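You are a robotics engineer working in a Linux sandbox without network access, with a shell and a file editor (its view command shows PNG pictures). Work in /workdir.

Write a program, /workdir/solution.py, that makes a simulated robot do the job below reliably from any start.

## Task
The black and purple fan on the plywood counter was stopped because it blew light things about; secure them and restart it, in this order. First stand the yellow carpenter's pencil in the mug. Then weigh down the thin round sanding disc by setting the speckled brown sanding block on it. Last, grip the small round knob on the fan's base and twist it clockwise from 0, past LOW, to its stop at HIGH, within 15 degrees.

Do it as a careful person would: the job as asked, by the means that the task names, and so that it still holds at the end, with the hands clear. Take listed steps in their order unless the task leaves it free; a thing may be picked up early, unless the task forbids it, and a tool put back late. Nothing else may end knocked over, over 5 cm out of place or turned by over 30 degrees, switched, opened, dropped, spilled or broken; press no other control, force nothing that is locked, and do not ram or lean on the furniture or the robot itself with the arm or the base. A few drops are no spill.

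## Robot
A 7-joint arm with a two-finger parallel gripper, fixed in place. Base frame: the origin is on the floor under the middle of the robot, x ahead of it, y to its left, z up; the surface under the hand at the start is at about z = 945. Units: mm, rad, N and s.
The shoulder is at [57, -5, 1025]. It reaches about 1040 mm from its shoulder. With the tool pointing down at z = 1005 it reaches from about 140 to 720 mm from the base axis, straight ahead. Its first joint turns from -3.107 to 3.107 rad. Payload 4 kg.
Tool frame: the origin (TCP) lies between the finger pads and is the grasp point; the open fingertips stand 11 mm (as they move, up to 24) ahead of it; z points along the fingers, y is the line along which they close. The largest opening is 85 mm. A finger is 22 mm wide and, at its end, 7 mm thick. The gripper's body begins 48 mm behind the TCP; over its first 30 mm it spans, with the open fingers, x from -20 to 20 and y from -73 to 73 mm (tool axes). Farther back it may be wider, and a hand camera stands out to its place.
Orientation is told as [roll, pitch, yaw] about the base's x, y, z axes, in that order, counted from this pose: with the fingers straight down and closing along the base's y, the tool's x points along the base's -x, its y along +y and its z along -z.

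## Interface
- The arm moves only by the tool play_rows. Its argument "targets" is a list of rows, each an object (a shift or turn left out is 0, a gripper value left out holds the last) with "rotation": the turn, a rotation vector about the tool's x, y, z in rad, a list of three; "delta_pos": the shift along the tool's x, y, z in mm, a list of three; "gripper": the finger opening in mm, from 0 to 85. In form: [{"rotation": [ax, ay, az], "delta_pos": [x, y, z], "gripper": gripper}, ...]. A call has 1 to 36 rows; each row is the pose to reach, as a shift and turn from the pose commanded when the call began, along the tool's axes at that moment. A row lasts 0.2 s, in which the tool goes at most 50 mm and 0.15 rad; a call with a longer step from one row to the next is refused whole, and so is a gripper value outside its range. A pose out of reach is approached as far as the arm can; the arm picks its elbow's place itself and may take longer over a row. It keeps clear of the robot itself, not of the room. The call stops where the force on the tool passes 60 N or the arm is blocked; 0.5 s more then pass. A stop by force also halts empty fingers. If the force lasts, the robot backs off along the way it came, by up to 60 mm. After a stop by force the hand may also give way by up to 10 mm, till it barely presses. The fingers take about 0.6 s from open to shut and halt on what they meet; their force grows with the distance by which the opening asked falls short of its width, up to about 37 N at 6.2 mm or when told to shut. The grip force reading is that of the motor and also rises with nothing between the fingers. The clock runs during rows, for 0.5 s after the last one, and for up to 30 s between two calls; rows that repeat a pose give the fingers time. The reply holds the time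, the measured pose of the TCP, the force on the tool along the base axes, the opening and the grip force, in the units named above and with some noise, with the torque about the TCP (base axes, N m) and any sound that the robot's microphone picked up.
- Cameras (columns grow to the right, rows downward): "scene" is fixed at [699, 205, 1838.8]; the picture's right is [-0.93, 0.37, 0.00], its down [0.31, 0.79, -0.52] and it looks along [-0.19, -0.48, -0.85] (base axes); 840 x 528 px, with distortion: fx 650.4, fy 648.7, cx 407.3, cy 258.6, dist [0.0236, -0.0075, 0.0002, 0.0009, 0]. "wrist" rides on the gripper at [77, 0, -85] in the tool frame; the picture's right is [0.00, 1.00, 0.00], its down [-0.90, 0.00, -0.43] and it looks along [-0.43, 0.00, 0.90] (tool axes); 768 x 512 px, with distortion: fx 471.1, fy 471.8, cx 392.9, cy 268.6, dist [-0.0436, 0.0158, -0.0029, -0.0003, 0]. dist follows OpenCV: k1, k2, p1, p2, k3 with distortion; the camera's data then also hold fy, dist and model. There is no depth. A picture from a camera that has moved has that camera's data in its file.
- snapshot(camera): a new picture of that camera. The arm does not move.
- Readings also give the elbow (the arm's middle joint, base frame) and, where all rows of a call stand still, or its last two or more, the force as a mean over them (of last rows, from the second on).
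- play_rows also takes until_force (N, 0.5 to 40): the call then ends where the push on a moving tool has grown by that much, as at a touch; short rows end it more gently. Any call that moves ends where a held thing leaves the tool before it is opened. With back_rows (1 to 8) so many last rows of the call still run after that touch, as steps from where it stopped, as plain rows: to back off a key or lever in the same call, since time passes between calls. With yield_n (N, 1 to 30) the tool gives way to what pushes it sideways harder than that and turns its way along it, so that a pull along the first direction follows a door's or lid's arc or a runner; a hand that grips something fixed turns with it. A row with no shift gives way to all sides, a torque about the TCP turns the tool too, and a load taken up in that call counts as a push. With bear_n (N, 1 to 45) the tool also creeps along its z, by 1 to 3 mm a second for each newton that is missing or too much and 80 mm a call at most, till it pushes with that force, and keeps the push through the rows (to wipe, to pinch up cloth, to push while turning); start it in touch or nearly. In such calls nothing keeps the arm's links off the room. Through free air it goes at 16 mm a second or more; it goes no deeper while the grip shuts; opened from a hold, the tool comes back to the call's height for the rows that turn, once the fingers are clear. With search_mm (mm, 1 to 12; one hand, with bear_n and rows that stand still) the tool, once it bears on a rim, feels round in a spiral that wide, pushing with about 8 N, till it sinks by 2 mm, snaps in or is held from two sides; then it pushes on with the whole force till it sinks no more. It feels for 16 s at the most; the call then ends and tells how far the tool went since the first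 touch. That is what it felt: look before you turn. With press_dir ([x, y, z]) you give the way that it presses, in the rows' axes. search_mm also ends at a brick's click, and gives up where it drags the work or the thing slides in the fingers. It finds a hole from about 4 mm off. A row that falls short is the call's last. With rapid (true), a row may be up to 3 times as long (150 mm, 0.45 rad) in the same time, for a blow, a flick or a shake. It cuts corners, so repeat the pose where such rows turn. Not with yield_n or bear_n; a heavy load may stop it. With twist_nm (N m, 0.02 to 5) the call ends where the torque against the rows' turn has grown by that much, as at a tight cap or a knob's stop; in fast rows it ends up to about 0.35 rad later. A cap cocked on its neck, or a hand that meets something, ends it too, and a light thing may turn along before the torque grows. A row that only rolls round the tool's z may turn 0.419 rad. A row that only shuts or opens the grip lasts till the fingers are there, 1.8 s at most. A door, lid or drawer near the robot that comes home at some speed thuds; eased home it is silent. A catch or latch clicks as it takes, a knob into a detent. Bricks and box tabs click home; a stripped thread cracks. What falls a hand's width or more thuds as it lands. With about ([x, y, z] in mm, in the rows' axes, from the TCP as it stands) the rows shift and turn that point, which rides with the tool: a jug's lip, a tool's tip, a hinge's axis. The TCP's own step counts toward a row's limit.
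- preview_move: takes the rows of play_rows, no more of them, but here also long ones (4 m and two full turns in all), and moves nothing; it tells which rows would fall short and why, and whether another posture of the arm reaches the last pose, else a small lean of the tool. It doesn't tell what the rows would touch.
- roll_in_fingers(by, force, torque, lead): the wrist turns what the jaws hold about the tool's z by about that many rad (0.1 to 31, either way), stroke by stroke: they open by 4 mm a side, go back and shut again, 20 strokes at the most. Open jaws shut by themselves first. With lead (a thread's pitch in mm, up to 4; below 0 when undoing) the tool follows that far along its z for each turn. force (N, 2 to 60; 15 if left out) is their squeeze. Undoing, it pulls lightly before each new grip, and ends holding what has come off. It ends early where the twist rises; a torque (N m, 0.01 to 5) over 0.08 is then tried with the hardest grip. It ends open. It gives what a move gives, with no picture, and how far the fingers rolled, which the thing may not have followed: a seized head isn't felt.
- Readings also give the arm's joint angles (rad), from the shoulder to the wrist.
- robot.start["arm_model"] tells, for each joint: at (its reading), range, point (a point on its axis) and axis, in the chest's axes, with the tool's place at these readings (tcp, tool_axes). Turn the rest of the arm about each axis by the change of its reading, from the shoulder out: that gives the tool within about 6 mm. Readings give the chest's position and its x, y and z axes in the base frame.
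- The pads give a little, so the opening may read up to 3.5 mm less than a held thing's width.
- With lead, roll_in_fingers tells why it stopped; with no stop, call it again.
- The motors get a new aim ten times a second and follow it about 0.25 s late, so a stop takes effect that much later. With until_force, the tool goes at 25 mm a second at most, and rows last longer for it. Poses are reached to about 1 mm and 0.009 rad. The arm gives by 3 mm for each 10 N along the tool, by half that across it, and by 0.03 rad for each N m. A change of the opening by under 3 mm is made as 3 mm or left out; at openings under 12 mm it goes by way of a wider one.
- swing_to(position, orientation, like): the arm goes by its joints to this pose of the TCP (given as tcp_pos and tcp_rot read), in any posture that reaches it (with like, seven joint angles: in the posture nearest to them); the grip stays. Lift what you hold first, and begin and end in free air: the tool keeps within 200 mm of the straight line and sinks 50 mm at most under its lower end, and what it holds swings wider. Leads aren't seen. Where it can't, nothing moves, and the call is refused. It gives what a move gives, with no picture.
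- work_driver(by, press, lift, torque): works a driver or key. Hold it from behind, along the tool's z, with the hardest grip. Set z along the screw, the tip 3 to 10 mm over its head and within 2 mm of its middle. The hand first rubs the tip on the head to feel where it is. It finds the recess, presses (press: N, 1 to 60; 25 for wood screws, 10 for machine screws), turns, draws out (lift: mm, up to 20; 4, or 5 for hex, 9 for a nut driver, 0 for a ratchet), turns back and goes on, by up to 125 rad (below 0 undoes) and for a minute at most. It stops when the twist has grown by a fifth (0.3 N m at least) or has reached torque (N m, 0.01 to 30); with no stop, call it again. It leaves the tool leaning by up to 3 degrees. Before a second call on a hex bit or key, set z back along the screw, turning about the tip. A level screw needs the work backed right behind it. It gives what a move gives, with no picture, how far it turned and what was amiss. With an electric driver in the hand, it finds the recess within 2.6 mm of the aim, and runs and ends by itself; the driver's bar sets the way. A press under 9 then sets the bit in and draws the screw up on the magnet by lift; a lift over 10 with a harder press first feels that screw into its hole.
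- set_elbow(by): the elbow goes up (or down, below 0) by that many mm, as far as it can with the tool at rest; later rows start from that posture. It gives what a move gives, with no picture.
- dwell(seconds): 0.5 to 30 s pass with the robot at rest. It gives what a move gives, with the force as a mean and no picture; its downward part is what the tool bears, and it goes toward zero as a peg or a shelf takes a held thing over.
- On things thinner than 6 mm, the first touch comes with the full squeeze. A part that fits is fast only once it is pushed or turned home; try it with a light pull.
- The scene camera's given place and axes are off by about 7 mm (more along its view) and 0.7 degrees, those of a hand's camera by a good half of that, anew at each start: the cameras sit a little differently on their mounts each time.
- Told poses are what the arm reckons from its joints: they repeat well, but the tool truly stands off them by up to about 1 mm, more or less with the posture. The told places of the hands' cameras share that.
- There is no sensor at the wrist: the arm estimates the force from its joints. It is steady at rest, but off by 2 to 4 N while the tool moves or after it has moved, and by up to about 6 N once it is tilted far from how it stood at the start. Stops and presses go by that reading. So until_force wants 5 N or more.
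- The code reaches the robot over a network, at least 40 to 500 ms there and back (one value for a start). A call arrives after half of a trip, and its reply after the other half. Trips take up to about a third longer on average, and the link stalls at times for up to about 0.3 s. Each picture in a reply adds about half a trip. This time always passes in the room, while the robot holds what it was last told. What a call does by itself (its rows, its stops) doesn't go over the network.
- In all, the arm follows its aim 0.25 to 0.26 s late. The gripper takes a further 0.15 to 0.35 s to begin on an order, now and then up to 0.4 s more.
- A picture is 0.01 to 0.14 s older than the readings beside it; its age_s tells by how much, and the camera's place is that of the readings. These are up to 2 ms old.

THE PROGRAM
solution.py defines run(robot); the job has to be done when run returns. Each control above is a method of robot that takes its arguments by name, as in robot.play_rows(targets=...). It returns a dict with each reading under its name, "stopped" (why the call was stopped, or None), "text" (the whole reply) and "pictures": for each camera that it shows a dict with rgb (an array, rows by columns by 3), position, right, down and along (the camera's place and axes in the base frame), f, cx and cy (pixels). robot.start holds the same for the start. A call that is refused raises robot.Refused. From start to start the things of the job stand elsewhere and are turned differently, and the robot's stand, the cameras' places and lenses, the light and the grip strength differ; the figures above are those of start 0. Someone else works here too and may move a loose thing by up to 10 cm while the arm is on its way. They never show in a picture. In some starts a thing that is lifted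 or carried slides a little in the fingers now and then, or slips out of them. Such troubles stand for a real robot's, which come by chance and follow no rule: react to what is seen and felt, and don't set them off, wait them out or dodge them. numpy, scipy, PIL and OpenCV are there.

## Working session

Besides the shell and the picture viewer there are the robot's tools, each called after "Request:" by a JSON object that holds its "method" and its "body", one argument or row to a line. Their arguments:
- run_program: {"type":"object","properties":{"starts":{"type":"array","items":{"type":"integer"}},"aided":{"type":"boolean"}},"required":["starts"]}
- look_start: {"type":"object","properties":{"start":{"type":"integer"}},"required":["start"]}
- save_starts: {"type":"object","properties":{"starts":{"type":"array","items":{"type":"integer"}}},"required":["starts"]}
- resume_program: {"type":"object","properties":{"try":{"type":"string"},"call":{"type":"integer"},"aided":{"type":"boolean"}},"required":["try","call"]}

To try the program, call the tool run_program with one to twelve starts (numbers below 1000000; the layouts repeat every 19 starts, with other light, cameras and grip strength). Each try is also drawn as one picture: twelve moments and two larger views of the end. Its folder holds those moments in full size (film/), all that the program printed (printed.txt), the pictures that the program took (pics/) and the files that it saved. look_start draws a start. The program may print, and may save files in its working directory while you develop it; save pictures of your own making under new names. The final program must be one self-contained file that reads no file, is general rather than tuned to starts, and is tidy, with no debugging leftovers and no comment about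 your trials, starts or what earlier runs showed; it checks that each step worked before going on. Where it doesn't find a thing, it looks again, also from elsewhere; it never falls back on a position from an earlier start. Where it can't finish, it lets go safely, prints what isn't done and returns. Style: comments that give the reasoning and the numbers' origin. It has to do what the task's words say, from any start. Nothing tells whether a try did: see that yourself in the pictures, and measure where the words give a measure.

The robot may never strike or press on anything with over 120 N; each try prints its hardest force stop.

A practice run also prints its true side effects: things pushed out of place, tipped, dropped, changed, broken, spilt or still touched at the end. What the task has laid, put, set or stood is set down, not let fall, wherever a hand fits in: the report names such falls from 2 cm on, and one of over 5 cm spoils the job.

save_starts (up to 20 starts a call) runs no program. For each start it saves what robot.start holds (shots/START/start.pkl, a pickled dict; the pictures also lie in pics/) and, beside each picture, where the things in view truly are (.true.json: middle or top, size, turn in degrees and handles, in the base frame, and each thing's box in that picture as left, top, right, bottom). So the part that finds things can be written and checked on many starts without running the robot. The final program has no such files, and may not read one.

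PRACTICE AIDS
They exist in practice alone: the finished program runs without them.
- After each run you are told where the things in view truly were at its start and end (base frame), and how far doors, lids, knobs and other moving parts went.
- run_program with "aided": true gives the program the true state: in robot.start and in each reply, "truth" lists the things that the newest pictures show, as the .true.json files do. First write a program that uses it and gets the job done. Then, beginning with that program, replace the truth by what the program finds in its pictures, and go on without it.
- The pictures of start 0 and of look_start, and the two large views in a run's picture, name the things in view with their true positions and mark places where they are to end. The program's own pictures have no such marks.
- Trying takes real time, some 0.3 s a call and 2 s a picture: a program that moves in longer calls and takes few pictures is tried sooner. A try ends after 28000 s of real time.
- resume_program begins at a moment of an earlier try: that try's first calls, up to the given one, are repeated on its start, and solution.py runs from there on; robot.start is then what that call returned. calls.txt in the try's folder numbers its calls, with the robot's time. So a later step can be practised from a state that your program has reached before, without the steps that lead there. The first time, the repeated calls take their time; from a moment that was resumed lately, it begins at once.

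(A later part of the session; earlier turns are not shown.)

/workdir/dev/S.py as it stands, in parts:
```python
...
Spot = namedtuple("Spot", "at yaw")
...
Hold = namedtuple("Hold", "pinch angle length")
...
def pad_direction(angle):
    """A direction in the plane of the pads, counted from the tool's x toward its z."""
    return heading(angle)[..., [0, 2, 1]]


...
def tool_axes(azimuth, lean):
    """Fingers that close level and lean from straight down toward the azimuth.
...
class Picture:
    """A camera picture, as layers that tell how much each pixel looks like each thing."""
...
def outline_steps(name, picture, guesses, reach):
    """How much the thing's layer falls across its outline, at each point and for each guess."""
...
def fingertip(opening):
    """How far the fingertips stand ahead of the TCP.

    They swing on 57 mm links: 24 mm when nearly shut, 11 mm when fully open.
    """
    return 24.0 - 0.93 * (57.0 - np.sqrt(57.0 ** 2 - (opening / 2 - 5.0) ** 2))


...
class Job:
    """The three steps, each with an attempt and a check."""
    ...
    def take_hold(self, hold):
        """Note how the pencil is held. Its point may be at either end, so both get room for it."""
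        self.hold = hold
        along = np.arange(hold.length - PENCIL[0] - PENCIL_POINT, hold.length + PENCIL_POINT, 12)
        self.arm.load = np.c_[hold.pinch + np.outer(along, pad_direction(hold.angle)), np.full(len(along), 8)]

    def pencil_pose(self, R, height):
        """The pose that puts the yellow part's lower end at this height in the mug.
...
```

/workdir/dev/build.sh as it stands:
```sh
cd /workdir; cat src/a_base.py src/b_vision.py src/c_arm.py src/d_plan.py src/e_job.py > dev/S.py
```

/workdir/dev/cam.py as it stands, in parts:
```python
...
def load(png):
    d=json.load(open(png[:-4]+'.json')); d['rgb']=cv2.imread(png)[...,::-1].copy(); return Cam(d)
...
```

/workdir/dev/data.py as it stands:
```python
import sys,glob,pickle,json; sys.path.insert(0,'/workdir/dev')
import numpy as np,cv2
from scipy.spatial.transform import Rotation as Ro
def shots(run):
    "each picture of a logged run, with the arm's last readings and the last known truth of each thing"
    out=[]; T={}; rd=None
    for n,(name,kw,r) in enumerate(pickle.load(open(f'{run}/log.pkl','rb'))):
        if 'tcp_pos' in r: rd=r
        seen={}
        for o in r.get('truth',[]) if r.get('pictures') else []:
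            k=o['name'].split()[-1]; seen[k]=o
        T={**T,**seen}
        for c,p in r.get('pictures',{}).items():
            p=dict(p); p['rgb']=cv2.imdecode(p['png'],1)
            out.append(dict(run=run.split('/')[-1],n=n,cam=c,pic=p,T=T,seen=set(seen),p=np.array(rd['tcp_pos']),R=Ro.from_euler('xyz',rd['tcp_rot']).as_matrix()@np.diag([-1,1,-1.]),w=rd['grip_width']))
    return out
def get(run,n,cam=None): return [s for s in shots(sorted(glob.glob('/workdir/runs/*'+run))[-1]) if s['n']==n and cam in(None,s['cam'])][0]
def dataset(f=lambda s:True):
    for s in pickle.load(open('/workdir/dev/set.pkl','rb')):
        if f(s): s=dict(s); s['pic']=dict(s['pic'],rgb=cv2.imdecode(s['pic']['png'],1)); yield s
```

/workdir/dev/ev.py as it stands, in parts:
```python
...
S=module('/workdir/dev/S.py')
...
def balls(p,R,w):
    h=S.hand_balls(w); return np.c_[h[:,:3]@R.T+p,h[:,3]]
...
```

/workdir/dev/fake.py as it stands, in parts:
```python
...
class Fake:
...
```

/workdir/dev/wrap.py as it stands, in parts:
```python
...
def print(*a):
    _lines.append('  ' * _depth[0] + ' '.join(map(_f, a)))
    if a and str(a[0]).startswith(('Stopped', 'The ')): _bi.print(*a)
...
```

View /workdir/dev/m1.png

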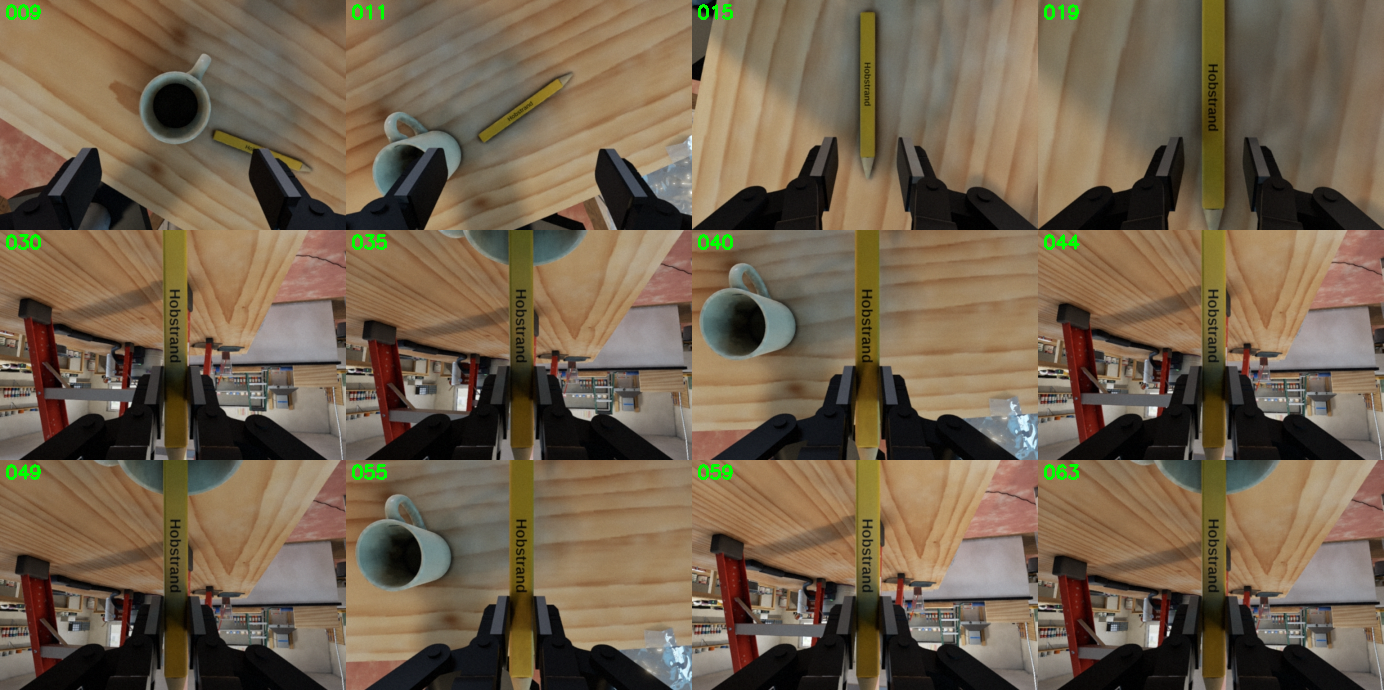

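```bash
cd /workdir/dev && cat > g5.py <<'E'
from ev import *
from fake import Fake
import os
C=np.array([[d['fy'],d['cy'],*d['rgb'].shape[:2]] for d in (pickle.load(open(f'/workdir/shots/{i}/start.pkl','rb'))['pictures']['wrist'] for i in os.listdir('/workdir/shots'))])
up=np.degrees(np.arctan(C[:,1]/C[:,0])); print('upper half fov',np.percentile(up,[0,5,50,95,100]).round(1))
j=json.load(open('/workdir/runs/031_start314/pics/035_wrist.json')); print('314:',np.degrees(np.arctan(j['cy']/j['fy'])).round(1))
R=Fake(S,10); job=S.Job(R); job.spots['mug']=S.Spot(np.array([400,0,945.]),0); d=dict(R.start['pictures']['wrist']); R.start['grip_width']=13
H=(80,65,50,40,30)
print('lean slant',H)
for lean in (10,15,25,33,42,50,58):
  for slant in (10,18):
    l=np.radians(lean); job.take_hold(S.Hold([-11,0,S.fingertip(15)]+2.5*S.pad_direction(l-np.pi/2),l,118)); row=[]
    Rm=S.tool_axes(0,l+np.radians(slant)-np.pi/2)
    for h in H:
        pose=job.pencil_pose(Rm,h); A=Rm@job.eyes.mount.R; r=[]
        for fov in (up.min(),up.max()):
            f=d['cy']/np.tan(np.radians(fov)); d.update(position=pose.p+Rm@job.eyes.mount.p,right=A[:,0],down=A[:,1],along=A[:,2],f=f,fy=f)
            B=job.arm.balls(); P=S.Picture(d,0,np.c_[B[:,:3]@Rm.T+pose.p,B[:,3]])
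            r.append(np.isfinite(S.outline_steps('mug',P,np.array([[400,0,0.]]),1)).mean())
        row.append('%.2f-%.2f(%3.0f)'%(*r,d['position'][2]-1040))
    print(lean,slant,*row)
E
python g5.py; grep -h -B1 "is_at mug" ../runs/01[5-9]*/out.txt | grep "fit mug" | awk '{for(i=1;i<=NF;i++) if($i=="shown") print $(i-1)"/"$(i+1)}' | sort -t/ -k2 -n | tr '\n' ' '
```

```text
upper half fov [29.7 29.7 29.7 29.7 29.7]
314: 29.7
lean slant (80, 65, 50, 40, 30)
10 10 0.30-0.30( 55) 0.50-0.50( 40) 0.50-0.50( 25) 0.53-0.53( 15) 0.50-0.50(  5)
10 18 0.30-0.30( 69) 0.50-0.50( 54) 0.50-0.50( 39) 0.50-0.50( 29) 0.55-0.55( 19)
15 10 0.35-0.35( 66) 0.50-0.50( 51) 0.50-0.50( 36) 0.50-0.50( 26) 0.55-0.55( 16)
15 18 0.40-0.40( 81) 0.55-0.55( 66) 0.55-0.55( 51) 0.50-0.50( 41) 0.50-0.50( 31)
25 10 0.50-0.50( 90) 0.55-0.55( 75) 0.55-0.55( 60) 0.50-0.50( 50) 0.50-0.50( 40)
25 18 0.40-0.40(106) 0.50-0.50( 91) 0.50-0.50( 76) 0.55-0.55( 66) 0.50-0.50( 56)
33 10 0.50-0.50(110) 0.50-0.50( 95) 0.50-0.50( 80) 0.55-0.55( 70) 0.50-0.50( 60)
33 18 0.50-0.50(125) 0.50-0.50(110) 0.50-0.50( 95) 0.55-0.55( 85) 0.55-0.55( 75)
42 10 0.50-0.50(131) 0.50-0.50(116) 0.50-0.50(101) 0.50-0.50( 91) 0.55-0.55( 81)
42 18 0.53-0.53(146) 0.55-0.55(131) 0.55-0.55(116) 0.50-0.50(106) 0.55-0.55( 96)
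50 10 0.53-0.53(150) 0.55-0.55(135) 0.55-0.55(120) 0.50-0.50(110) 0.55-0.55(100)
50 18 0.53-0.53(163) 0.50-0.50(148) 0.53-0.53(133) 0.57-0.57(123) 0.60-0.60(113)
58 10 0.50-0.50(168) 0.55-0.55(153) 0.65-0.65(138) 0.75-0.75(128) 0.75-0.75(118)
58 18 0.65-0.65(180) 0.70-0.70(165) 0.80-0.80(150) 0.93-0.93(140) 0.88-0.88(130)
0./0.40 0./0.42 0.01/0.42 0.01/0.42 0.01/0.47 0.01/0.47 0.01/0.47 0.02/0.47 0.13/0.47 0.16/0.47 0.17/0.47 0.18/0.47 0.28/0.47 0.29/0.47 0.35/0.47 0.37/0.47 0.01/0.50 0.01/0.50 0.02/0.50 0.02/0.50 0.03/0.50 0.04/0.50 0.05/0.50 0.05/0.50 0.08/0.50 0.09/0.50 0.14/0.50 0.18/0.50 0.18/0.50 0.23/0.50 0.23/0.50 0.24/0.50 0.27/0.50 0.31/0.50 0.31/0.50 0.31/0.50 0.31/0.50 0.32/0.50 0.32/0.50 0./0.53 0.01/0.53 0.05/0.53 0.1/0.53 0.17/0.53 0.32/0.53 0.36/0.53 0.36/0.53 0.4/0.53 0.4/0.53 0.42/0.53 0.01/0.55 0.01/0.55 0.01/0.55 0.02/0.55 0.02/0.55 0.02/0.55 0./0.57 0./0.57 0./0.57 0./0.57 0./0.57 0./0.57 0./0.57 0./0.57 0./0.57 0./0.57 0./0.57 0.01/0.57 0.02/0.57 0.02/0.57 0.02/0.57 0.02/0.57 0.01/0.60 0.01/0.60 0./0.62 0./0.65 0./0.65 0./0.68 0./0.70 0.01/0.90 0.01/0.93 0.01/0.93 0.01/0.93 0.01/0.95 0.01/0.97 0.01/0.97 0.01/0.97 0.01/0.97 0.01/0.97 0./1.00 0.01/1.00 0.01/1.00 0.01/1.00 0.01/1.00 0.01/1.00 
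```

```bash
cd /workdir && ls && md5sum solution.py dev/final_b.py && wc -l src/*.py && cat dev/mk.sh
```

```text
dev
pics
runs
shots
solution.py
src
src_draft
start0
6c1c429240ac1d0b09612f050a9076a3  solution.py
6c1c429240ac1d0b09612f050a9076a3  dev/final_b.py
  105 src/a_base.py
  342 src/b_vision.py
  226 src/c_arm.py
  121 src/d_plan.py
  492 src/e_job.py
 1286 total
cd /workdir; sh dev/build.sh; if [ "$1" = clean ]; then cp dev/S.py solution.py; else cat dev/S.py dev/wrap.py > solution.py; fi; python -m pyflakes dev/S.py 2>&1 | head; python -c "import ast;ast.parse(open('solution.py').read())"; wc -l dev/S.py
```

```bash
cd /workdir && cat src/e_job.py
```

```text
# ---------------------------------------------------------------- the job

LOOSE = ("pencil", "mug", "block", "disc")
TRIES = 6       # for each step, and so for each time that its thing is moved or slips
TOUCH = 6.0     # N; the force estimate is up to 4 N off while the arm moves
BUMP = 10.0     # N; ends an approach that meets something
SETTLE = 14.0   # N; overcomes the pads' friction, so a thing that has tipped in them comes to lie flat
SEARCH = 150.0  # a thing may be moved by 100 mm, and a look from afar may be 50 mm off
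AREA = 600.0    # the job's things stand together; what shows farther from their middle is something else
PINCH = 32.0    # from the pencil's end: the fingers stay over the rim when it stands in the mug


def apart(one, other):
    return np.linalg.norm(one.at - other.at)


class Job:
    """The three steps, each with an attempt and a check."""

    def __init__(self, robot):
        self.arm = Arm(robot)
        self.eyes = Eyes(robot, self.arm)
        self.spots = {}
        self.plan = Planner(self.arm, self.spots)
        self.carried = self.origin = None       # what was picked up last, and the way to it
        self.hold = self.pointer = None         # how the pencil is held; the knob's heading

    def insist(self, is_done, attempt):
        """Attempt a step till its check passes. What slips out is sought under the hand first."""
        for _ in range(TRIES):
            if is_done():
                return
            try:
                attempt()
            except Slipped:
                print(f"The {self.carried} has slipped from the fingers; looking for it again.")
                self.spots[self.carried] = Spot(np.append(self.arm.pose.p[:2], COUNTER), 0.0)
                self.arm.move(raised(self.arm.aim, 40), step=10, until_force=BUMP)
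        if not is_done():
            raise Unfinished(f"{TRIES} attempts have failed")

    def put_back(self):
        """Set what the hand holds down where it was picked up."""
        arm, grasp = self.arm, self.origin.poses[-1]
        if not self.plan.take([Way([raised(grasp, 80)], arm.balls())], least=0):
            arm.move(raised(grasp, 80), step=5, until_force=BUMP)
        arm.touch(raised(grasp, -8), SETTLE)
        arm.grip(min(85, arm.opening + 22))
        arm.move(self.origin.poses[0], step=10)
        self.spots[self.carried] = Spot(np.append(grasp.p[:2], COUNTER), bearing(grasp.R[:, 0]))

    def withdraw(self):
        """Let go of whatever is held, and take the hand clear of everything."""
        try:
            if self.arm.holds:
                self.put_back()
        except Slipped:
            print(f"The {self.carried} has slipped from the fingers.")
        self.plan.take(self.overviews(0))

    # ------------------------------------------------------------ looking

    def glance(self):
        """Note what the scene camera shows; its mount makes that some 50 mm off at worst.

        It may stand behind the fan, where other purple parts pass weakly for the hub.
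        A wrong heading would endanger the hand, so the fan has to score with a wide margin.
        """
        picture = Picture(self.eyes.snap("scene"))
        found = {name: find(name, picture, self.arm.shoulder, 1000, share=0.6, margin=2.5 if name == "fan" else 1)
                 for name in LOOKS}
        found = {name: spot for name, spot in found.items() if spot}
        if found:
            self.plan.middle = np.median([spot.at for spot in found.values()], axis=0)
        self.spots.update({name: spot for name, spot in found.items()
                           if np.linalg.norm(spot.at - self.plan.middle) < AREA})

    def overviews(self, swivel):
        """Poses that pass over the fan wherever that stands; its top is 400 mm above the counter.

        The more the hand leans, the better the fan's hub shows; past 70 degrees it would hang too low.
        """
        toward = self.plan.radial(self.plan.middle)
        out = min(460, np.linalg.norm((self.plan.middle - self.arm.shoulder)[:2]))
        at = np.append(self.arm.shoulder[:2], COUNTER + 435) + out * heading(toward)
        return [Way([Pose(at, tool_axes(toward + swivel, lean))], self.arm.balls(), 5 * (deg(70) - lean))
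                for lean in deg([70, 62, 54])]

    def picture_from(self, ways):
        """A picture from the best of these poses, where there is room to open the fingers; or None."""
        if not self.plan.take(ways, least=35):
            return None
        if not self.arm.holds and self.arm.opening < 80:
            self.arm.grip(85)
        return self.eyes.wrist()[0]

    def search(self, name):
        """Look for a thing all over, for the fan from high up.

        The others are sought first where the scene camera sees what is most like them,
        however faintly, then on two rings whose views, 500 mm across, overlap.
        """
        if name == "fan":
            stations = map(self.overviews, deg([0, -30, 30, -60, 60]))
        else:
            middle = self.plan.middle
            (x, y, _), _ = best_fit(name, Picture(self.eyes.snap("scene")), middle, AREA)
            points = np.vstack([[x, y, COUNTER], middle, middle + ring(230, 6)[0], middle + ring(420, 10)[0]])
            stations = (self.top_views(point, 480) for point in points)
        for ways in stations:
            picture = self.picture_from(ways)
            spot = picture and find(name, picture, self.plan.middle, AREA, share=0.75)
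            if spot:
                self.spots[name] = spot
                return
        raise Unfinished(f"the {name} could not be found")

    def view(self, point, azimuth, tilt, distance, side=0.0):
        """The pose from which the wrist camera shows the point just above the fingers."""
        sight, R = tool_axes(azimuth, tilt)[:, 2], tool_axes(azimuth, tilt + CAMERA_PITCH - 0.1)
        return Pose(point - distance * (sight + side * R[:, 1]) - R @ CAMERA_PLACE, R)

    def top_views(self, point, distance):
        """Ways to look at a point from above, past any load."""
        sides = (0.45, -0.45) if self.arm.holds else (0,)
        return [Way([self.view(point, self.plan.radial(point) + swivel, tilt, distance, side)], self.arm.balls(),
                    abs(tilt) + 0.3 * abs(swivel))
                for swivel, tilt, side in grid(np.linspace(-1.8, 1.8, 7), (0, 0.25, -0.25, 0.5, 0.75), sides)]

    def views(self, name, distance):
        """Ways to look at a thing. The fan's knob is seen from the front, as steeply as the head allows."""
        spot = self.spots[name]
        if name != "fan":
            return self.top_views(spot.at, distance)
        return [Way([self.view(spot.at + KNOB_TOP * UP, spot.yaw + swivel, tilt, distance + 50)], self.arm.balls(),
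                    abs(swivel) + 3 * tilt) for swivel, tilt in grid((0, 0.3, -0.3, 0.6, -0.6), (0.7, 0.85))]

    def see(self, name, picture, share=0.9):
        """Measure a thing near where it was last; None if the picture doesn't show it there."""
        last, period = self.spots[name], LOOKS[name].period
        spot = find(name, picture, last.at, SEARCH, share, last.yaw if name == "fan" else None)
        if spot and period:
            spot = Spot(spot.at, last.yaw + wrap(spot.yaw - last.yaw, period))
        return spot

    def is_at(self, name, within, share):
        """Whether a new picture shows the thing within so many mm of where it was last."""
        last = self.spots[name]
        spot = find(name, self.eyes.wrist()[0], last.at, SEARCH, share, last.yaw)
        return spot is not None and apart(spot, last) < within

    def inspect(self, name):
        """Measure a thing from a good place, and give that picture. Failing two views, search anew."""
        for distance in (330, 450, 330, 400, 450, 330):
            picture = self.picture_from(self.views(name, distance))
            last, spot = self.spots[name], picture and self.see(name, picture)
            if spot is None:
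                if distance == 450:
                    self.search(name)
                continue
            self.spots[name] = spot
            for other in set(self.plan.obstacles()) & {"mug", "block"} - {name}:
                seen = self.see(other, picture)             # an obstacle may have been moved too
                if seen and apart(seen, self.spots[other]) > 40:
                    self.spots[other] = seen
            if apart(spot, last) < 60:                      # else it is seen too much from the side
                return picture
        raise Unfinished(f"there is no good view of the {name}")

    def look_around(self):
        """Find everything, and measure what the hand has to keep clear of."""
        self.glance()
        for name in ("fan", *LOOSE):
            if name not in self.spots:
                self.search(name)
        self.inspect_knob()
        self.inspect("block")

    def close_in(self, name, way, grasp):
        """Look at a thing from the start of the way, and fit the way to it; None if it has moved."""
        spot = self.see(name, self.eyes.wrist()[0], share=0.7)
        if spot is None:
            return None
        last, self.spots[name] = self.spots[name], spot
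        if apart(spot, last) > 12 or abs(spot.yaw - last.yaw) > deg(8):
            return None
        way = grasp(spot, *way.how)
        return way if self.arm.move(way.poses[0]) else None

    # ------------------------------------------------------------ the pencil

    def pencil_stands(self):
        """Check: the pencil shows inside the mug and leans over its rim."""
        picture = self.inspect("mug")
        self.plan.pencil_lean = find_standing_pencil(picture, self.spots["mug"])
        return self.plan.pencil_lean is not None

    def pencil_grasp(self, spot, end, lean, opening):
        """Pinch the pencil near one end, with the fingers leaning toward the other.

        Tipping the hand back then lets the pencil hang. The lower corner of the
        22 mm wide fingertips is 1 mm above the counter.
        """
        azimuth = spot.yaw + end
        R = tool_axes(azimuth, lean)
        corner = spot.at - (PENCIL[0] / 2 - PINCH) * heading(azimuth) + UP
        grasp = Pose(corner - R @ [-11, 0, fingertip(PENCIL[1])], R)
        near = raised(grasp, 12)
        return Way([raised(backed(near, 45), 35), near, grasp], hand_balls(opening),
                   abs(lean - deg(42)) * 3 + (36 - opening) / 20, (end, lean, opening))

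    def pick_pencil(self):
        """Lift the pencil; tells whether the fingers shut on something of about its width."""
        arm = self.arm
        self.inspect("pencil")
        hows = grid((0, np.pi), deg([15, 25, 33, 42, 50]), (36, 27))
        way = self.plan.take([self.pencil_grasp(self.spots["pencil"], *how) for how in hows], least=2)
        if way is None:
            raise Unfinished("there is no room to grasp the pencil")
        _, lean, opening = way.how
        arm.grip(opening)
        way = self.close_in("pencil", way, self.pencil_grasp)
        if way is None:
            return False
        above, near, grasp = way.poses
        if arm.move(near, step=5, until_force=BUMP) and self.is_at("pencil", 8, share=0.6):
            # The pencil is only 7 mm thick: feel for the counter, and grip 2 mm above it.
            arm.move(raised(grasp, -6), step=1.5, until_force=TOUCH)
            height = arm.pose.p[2] - grasp.p[2]
            arm.ease(8)
            if height < 4 and arm.move(raised(grasp, height + 2), step=3) and 5 < arm.grip(0) < 20:
                self.carried, self.origin = "pencil", way
                self.take_hold(Hold([-11, 0, fingertip(PENCIL[1])] + 2.5 * pad_direction(lean - np.pi / 2),
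                                    lean, PENCIL[0] - PINCH))
                arm.move(raised(grasp, 70), step=10)
                return True
            arm.grip(opening)
        arm.move(above, step=10)
        return False

    def take_hold(self, hold):
        """Note how the pencil is held. Its point may be at either end, so both get room for it."""
        self.hold = hold
        along = np.arange(hold.length - PENCIL[0] - PENCIL_POINT, hold.length + PENCIL_POINT, 12)
        self.arm.load = np.c_[hold.pinch + np.outer(along, pad_direction(hold.angle)), np.full(len(along), 8)]

    def pencil_pose(self, R, height):
        """The pose that puts the yellow part's lower end at this height in the mug.

        That end passes the rim in the middle; lower down, the slanting pencil is centred as a whole.
        """
        along = R @ pad_direction(self.hold.angle)
        aside = (along / -along[2] + UP) * max(0, MUG_HEIGHT - height) / 2
        return Pose(self.spots["mug"].at + height * UP + aside - R @ self.hold.pinch - self.hold.length * along, R)

    def pencil_drop(self, azimuth, slant):
        """Slanted so that it sinks against the rim away from the hand, and from the next step."""
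        R = tool_axes(azimuth, self.hold.angle + slant - np.pi / 2)
        top = Spot(self.spots["mug"].at - 60 * heading(azimuth), 0)
        in_the_way = sum(max(0, 1 - apart(top, self.spots[name]) / 220) for name in ("block", "disc"))
        poses = [self.pencil_pose(R, height) for height in (MUG_HEIGHT + 55, MUG_HEIGHT, MUG_FLOOR)]
        return Way([*poses, backed(poses[-1], 90)], hand_balls(36), abs(slant - deg(10)) * 3 + 2 * in_the_way)

    def insert_pencil(self):
        """Lower the held pencil into the mug; let go only if it stands on the bottom."""
        arm = self.arm
        hows = deg(grid(range(0, 360, 15), (10, 18)))
        for _ in range(4):                      # it may have turned in the fingers on the way
            way = self.plan.take([self.pencil_drop(*how) for how in hows], least=1)
            if way is None:
                return False
            planned = self.hold
            self.take_hold(find_held_pencil(*self.eyes.wrist(hide=False), planned, arm.opening) or planned)
            if abs(self.hold.angle - planned.angle) < deg(10):
                break
        R = way.poses[0].R
        above = self.pencil_pose(R, MUG_HEIGHT + 55)
        arm.move(above, step=10)
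        # With the end just under the rim, the camera sees half of the mug: the end is either
        # inside it (within 27 mm of its middle) or, if someone has moved it, beside it.
        if (arm.move(self.pencil_pose(R, MUG_HEIGHT + PENCIL_POINT + 5), step=5, until_force=TOUCH)
                and arm.move(self.pencil_pose(R, MUG_HEIGHT - 15), step=4, until_force=TOUCH)
                and self.is_at("mug", 27, share=0.3)):
            bottom = self.pencil_pose(R, MUG_FLOOR)
            # Point down it bears 22 mm early; the rim would stop it 87 mm early.
            if arm.touch(raised(bottom, -15), TOUCH) and arm.pose.p[2] - bottom.p[2] < 45:
                arm.grip(36)
                self.plan.pencil_lean = bearing(-R @ pad_direction(self.hold.angle))
                arm.move(backed(arm.aim, 90), step=12)
                return True
        arm.move(above, step=10)
        return False

    def stand_pencil(self):
        if self.pick_pencil():
            for _ in range(3):
                if self.insert_pencil():
                    return
                self.inspect("mug")
            self.put_back()

    # ------------------------------------------------------------ the block

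    def block_lies(self):
        """Check: the block's middle is within 25 mm of the disc's, so four fifths or more rest on it."""
        picture = self.inspect("disc")
        block = find("block", picture, self.spots["disc"].at, 100)
        if block:
            self.spots["block"] = block
        return block is not None and apart(block, self.spots["disc"]) < 25

    def block_pose(self, at, azimuth, lean, shift):
        """Across the block's width, shift mm ahead of its middle, the fingertips 5 mm above its foot."""
        height = 5 + fingertip(BLOCK[1]) * np.cos(lean) + 11 * np.sin(lean)
        return Pose(at + height * UP + (shift - 5 * np.sin(lean)) * heading(azimuth), tool_axes(azimuth, lean))

    def block_balls(self, lean, shift):
        """Balls in the tool frame that fill the held block."""
        pose = self.block_pose(np.zeros(3), 0.0, lean, shift)
        return np.c_[(grid((-40, 0, 40), (-16, 16), [15]) - pose.p) @ pose.R, np.full(6, 20)]

    def block_grasp(self, spot, end, lean, shift):
        """A lean of 45 degrees is liked best: the camera sees past the fingers, and the arm reaches far."""
        grasp = self.block_pose(spot.at, spot.yaw + end, lean, shift)
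        return Way([raised(backed(grasp, 70), 40), raised(backed(grasp, 35), 20), raised(grasp, 60), grasp],
                   hand_balls(85), abs(lean - deg(45)) + abs(shift) / 40, (end, lean, shift))

    def block_drop(self, at, azimuth, lean, shift, cost=0.0):
        down = self.block_pose(at, azimuth, lean, shift)
        return Way([raised(down, 50), raised(backed(down, 50), 30), down],
                   np.vstack([hand_balls(85), self.block_balls(lean, shift)]), cost)

    def drops_on_disc(self, lean, shift):
        """In the disc's middle; else 14 mm off it, away from the mug or toward the robot."""
        at = self.spots["disc"].at + DISC_THICKNESS * UP
        toward = self.plan.radial(at)
        offsets = [np.zeros(3), 14 * heading(bearing(at - self.spots["mug"].at)), -14 * heading(toward)]
        return [self.block_drop(at + offset, toward + swivel, lean, shift, np.linalg.norm(offset) / 10)
                for swivel in deg(np.arange(-105, 106, 15)) for offset in offsets]

    def drops_at(self, spot, lean, shift):
        return [self.block_drop(spot.at, spot.yaw + end, lean, shift) for end in (0, np.pi)]

    def block_grasps(self, spot, drops):
        """The ways to grasp the block at the spot after which one of the drops can follow."""
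        ways = []
        for how in grid(deg([0, 15, 25, 32, 38, 45, 53]), (0, 15, 30, -15, -30)):
            grasps = self.plan.rank([self.block_grasp(spot, end, *how) for end in (0, np.pi)], ignore=["block"])
            ends = grasps and self.plan.rank(drops(*how), ignore=["block"])
            if ends:
                ways += [way._replace(cost=way.cost + ends[0][0]) for _, way, _ in grasps]
        return ways

    def plan_block(self):
        """Grasps, and the drops that follow them: on the disc if that can be done in one go.

        A far disc needs a leaning hand, for which there may be no room at the
        block. The block is then first turned and shifted for a better grasp.
        """
        spot = self.spots["block"]
        ways = self.block_grasps(spot, self.drops_on_disc)
        if ways:
            return ways, self.drops_on_disc
        toward = heading(bearing(self.spots["disc"].at - spot.at))
        for shift, swivel in grid((40, 0, 80), deg([45, -45, 70, -70, 20, -20, 0])):
            rest = Spot(spot.at + shift * toward, self.plan.radial(spot.at) + swivel)
            drops = functools.partial(self.drops_at, rest)
            ways = self.block_grasps(spot, drops)
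            if ways and self.block_grasps(rest, self.drops_on_disc):
                return ways, drops
        raise Unfinished("there is no room to grasp the block")

    def pick_block(self, ways):
        """Lift the block; tells whether the fingers shut on its width (the pads give by 3.5 mm)."""
        arm = self.arm
        way = self.plan.take(ways, ignore=["block"])
        way = way and self.close_in("block", way, self.block_grasp)
        if way is None:
            return False
        grasp = way.poses[-1]
        if arm.move(grasp, step=5, until_force=BUMP) and self.is_at("block", 10, share=0.3):
            if abs(arm.grip(0) - BLOCK[1]) < 5:
                self.carried, self.origin = "block", way
                arm.load = self.block_balls(*way.how[1:])
                del self.spots["block"]
                arm.move(raised(grasp, 60), step=10)
                return True
            arm.grip(85)
        arm.move(way.poses[0], step=10)
        return False

    def set_block(self, drops):
        """Lower the held block till it lies flat. It hides the disc, so the check comes afterwards."""
        arm = self.arm
        way = self.plan.take(drops(*self.origin.how[1:]))
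        if way is None:
            return False
        above, clear, down = way.poses
        # It may hang lower than it was gripped, by nearly its own height.
        if arm.touch(raised(down, -12), SETTLE) and arm.pose.p[2] - down.p[2] < BLOCK[2] + 10:
            arm.grip(85)
            arm.move(clear, step=12)
            self.spots["block"] = Spot(np.append(down.p[:2], COUNTER), bearing(down.R[:, 0]))
            return True
        arm.move(above, step=10)
        return False

    def weigh_disc(self):
        self.inspect("block")
        ways, drops = self.plan_block()
        if self.pick_block(ways) and not self.set_block(drops):
            self.put_back()

    # ------------------------------------------------------------ the knob

    def see_pointer(self, picture):
        """Read the knob. Its pointer also places the fan better than the base's rounded edges do."""
        fan = self.spots["fan"]
        pointer = find_pointer(picture, fan)
        if pointer:
            self.spots["fan"], self.pointer = Spot(pointer.at, fan.yaw), pointer.yaw - fan.yaw
        return pointer is not None

    def inspect_knob(self):
        if not self.see_pointer(self.inspect("fan")):
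            self.search("fan")
            if not self.see_pointer(self.inspect("fan")):
                raise Unfinished("the fan's knob could not be seen")

    def knob_is_high(self):
        """The pointer is read to 4 degrees, so this keeps within the 15 that are allowed."""
        return self.pointer - POINTER_AT_HIGH < deg(8)

    def knob_pose(self, swivel, lean):
        """The head overhangs the knob, so the hand comes from the front, nearly level."""
        fan = self.spots["fan"]
        R = tool_axes(fan.yaw + swivel, lean)
        return Pose(fan.at + KNOB_WAIST * UP - 12 * R[:, 2], R)

    def knob_stroke(self, first, span, lean):
        """A swing of the hand round the knob, as wide as the fan's yoke and the other things allow."""
        arc = [self.knob_pose(swivel, lean) for swivel in np.linspace(first, first - span, 5)]
        return Way([raised(backed(arc[2], 130), 70), raised(backed(arc[0], 65), 10), *arc, backed(arc[-1], 65)],
                   hand_balls(50), (deg(44) - span) * 2 + abs(2 * first - span) + abs(lean - deg(75)) * 3,
                   (first, span, lean))

    def turn_knob(self):
        """Grip, swing clockwise, let go and swing back, reading the pointer before each grip.

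        The torque limit is well over what the detents need, and guards the knob if it jams.
        """
        arm = self.arm
        self.inspect_knob()
        hows = deg(grid((21, 16, 8, 0, -8), (42, 32, 22, 14), (62, 68, 75, 82)))
        way = self.plan.take([self.knob_stroke(*how) for how in hows], least=3)
        if way is None:
            raise Unfinished("there is no room to reach the knob")
        first, span, lean = way.how

        def look():
            return self.see_pointer(self.eyes.wrist(hide=False)[0])

        arm.grip(50)
        if look() and arm.move(self.knob_stroke(*way.how).poses[1], step=10, until_force=BUMP):
            stroke = span
            for _ in range(int(deg(120) / span) + 4):
                if not (look() and stroke == span
                        and arm.move(self.knob_pose(first, lean), step=6, until_force=BUMP) and look()):
                    break
                # The fan slides easily, so the last stroke aims only 3 degrees past the stop.
                stroke = min(span, self.pointer - POINTER_AT_HIGH + deg(3))
                if stroke > 0 and abs(arm.grip(0) - KNOB_WIDTH) < 6:
                    arm.move(self.knob_pose(first - stroke, lean), step=10, twist_nm=0.9)
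                arm.grip(50)
            arm.move(raised(backed(arm.aim, 65), 10), step=10)
        arm.move(way.poses[0], step=15)


def run(robot):
    """Do the steps in their order. The fan is only started once both things are seen to be secure."""
    job = Job(robot)
    steps = [("stand the pencil in the mug", job.pencil_stands, job.stand_pencil),
             ("set the block on the disc", job.block_lies, job.weigh_disc),
             ("turn the knob to HIGH", job.knob_is_high, job.turn_knob)]
    try:
        job.look_around()
        while steps:
            job.insist(*steps[0][1:])
            steps.pop(0)
    except (Unfinished, robot.Refused) as reason:
        print(f"Stopped: {reason}. Not done: {'; '.join(step[0] for step in steps)}.")
    job.withdraw()
```

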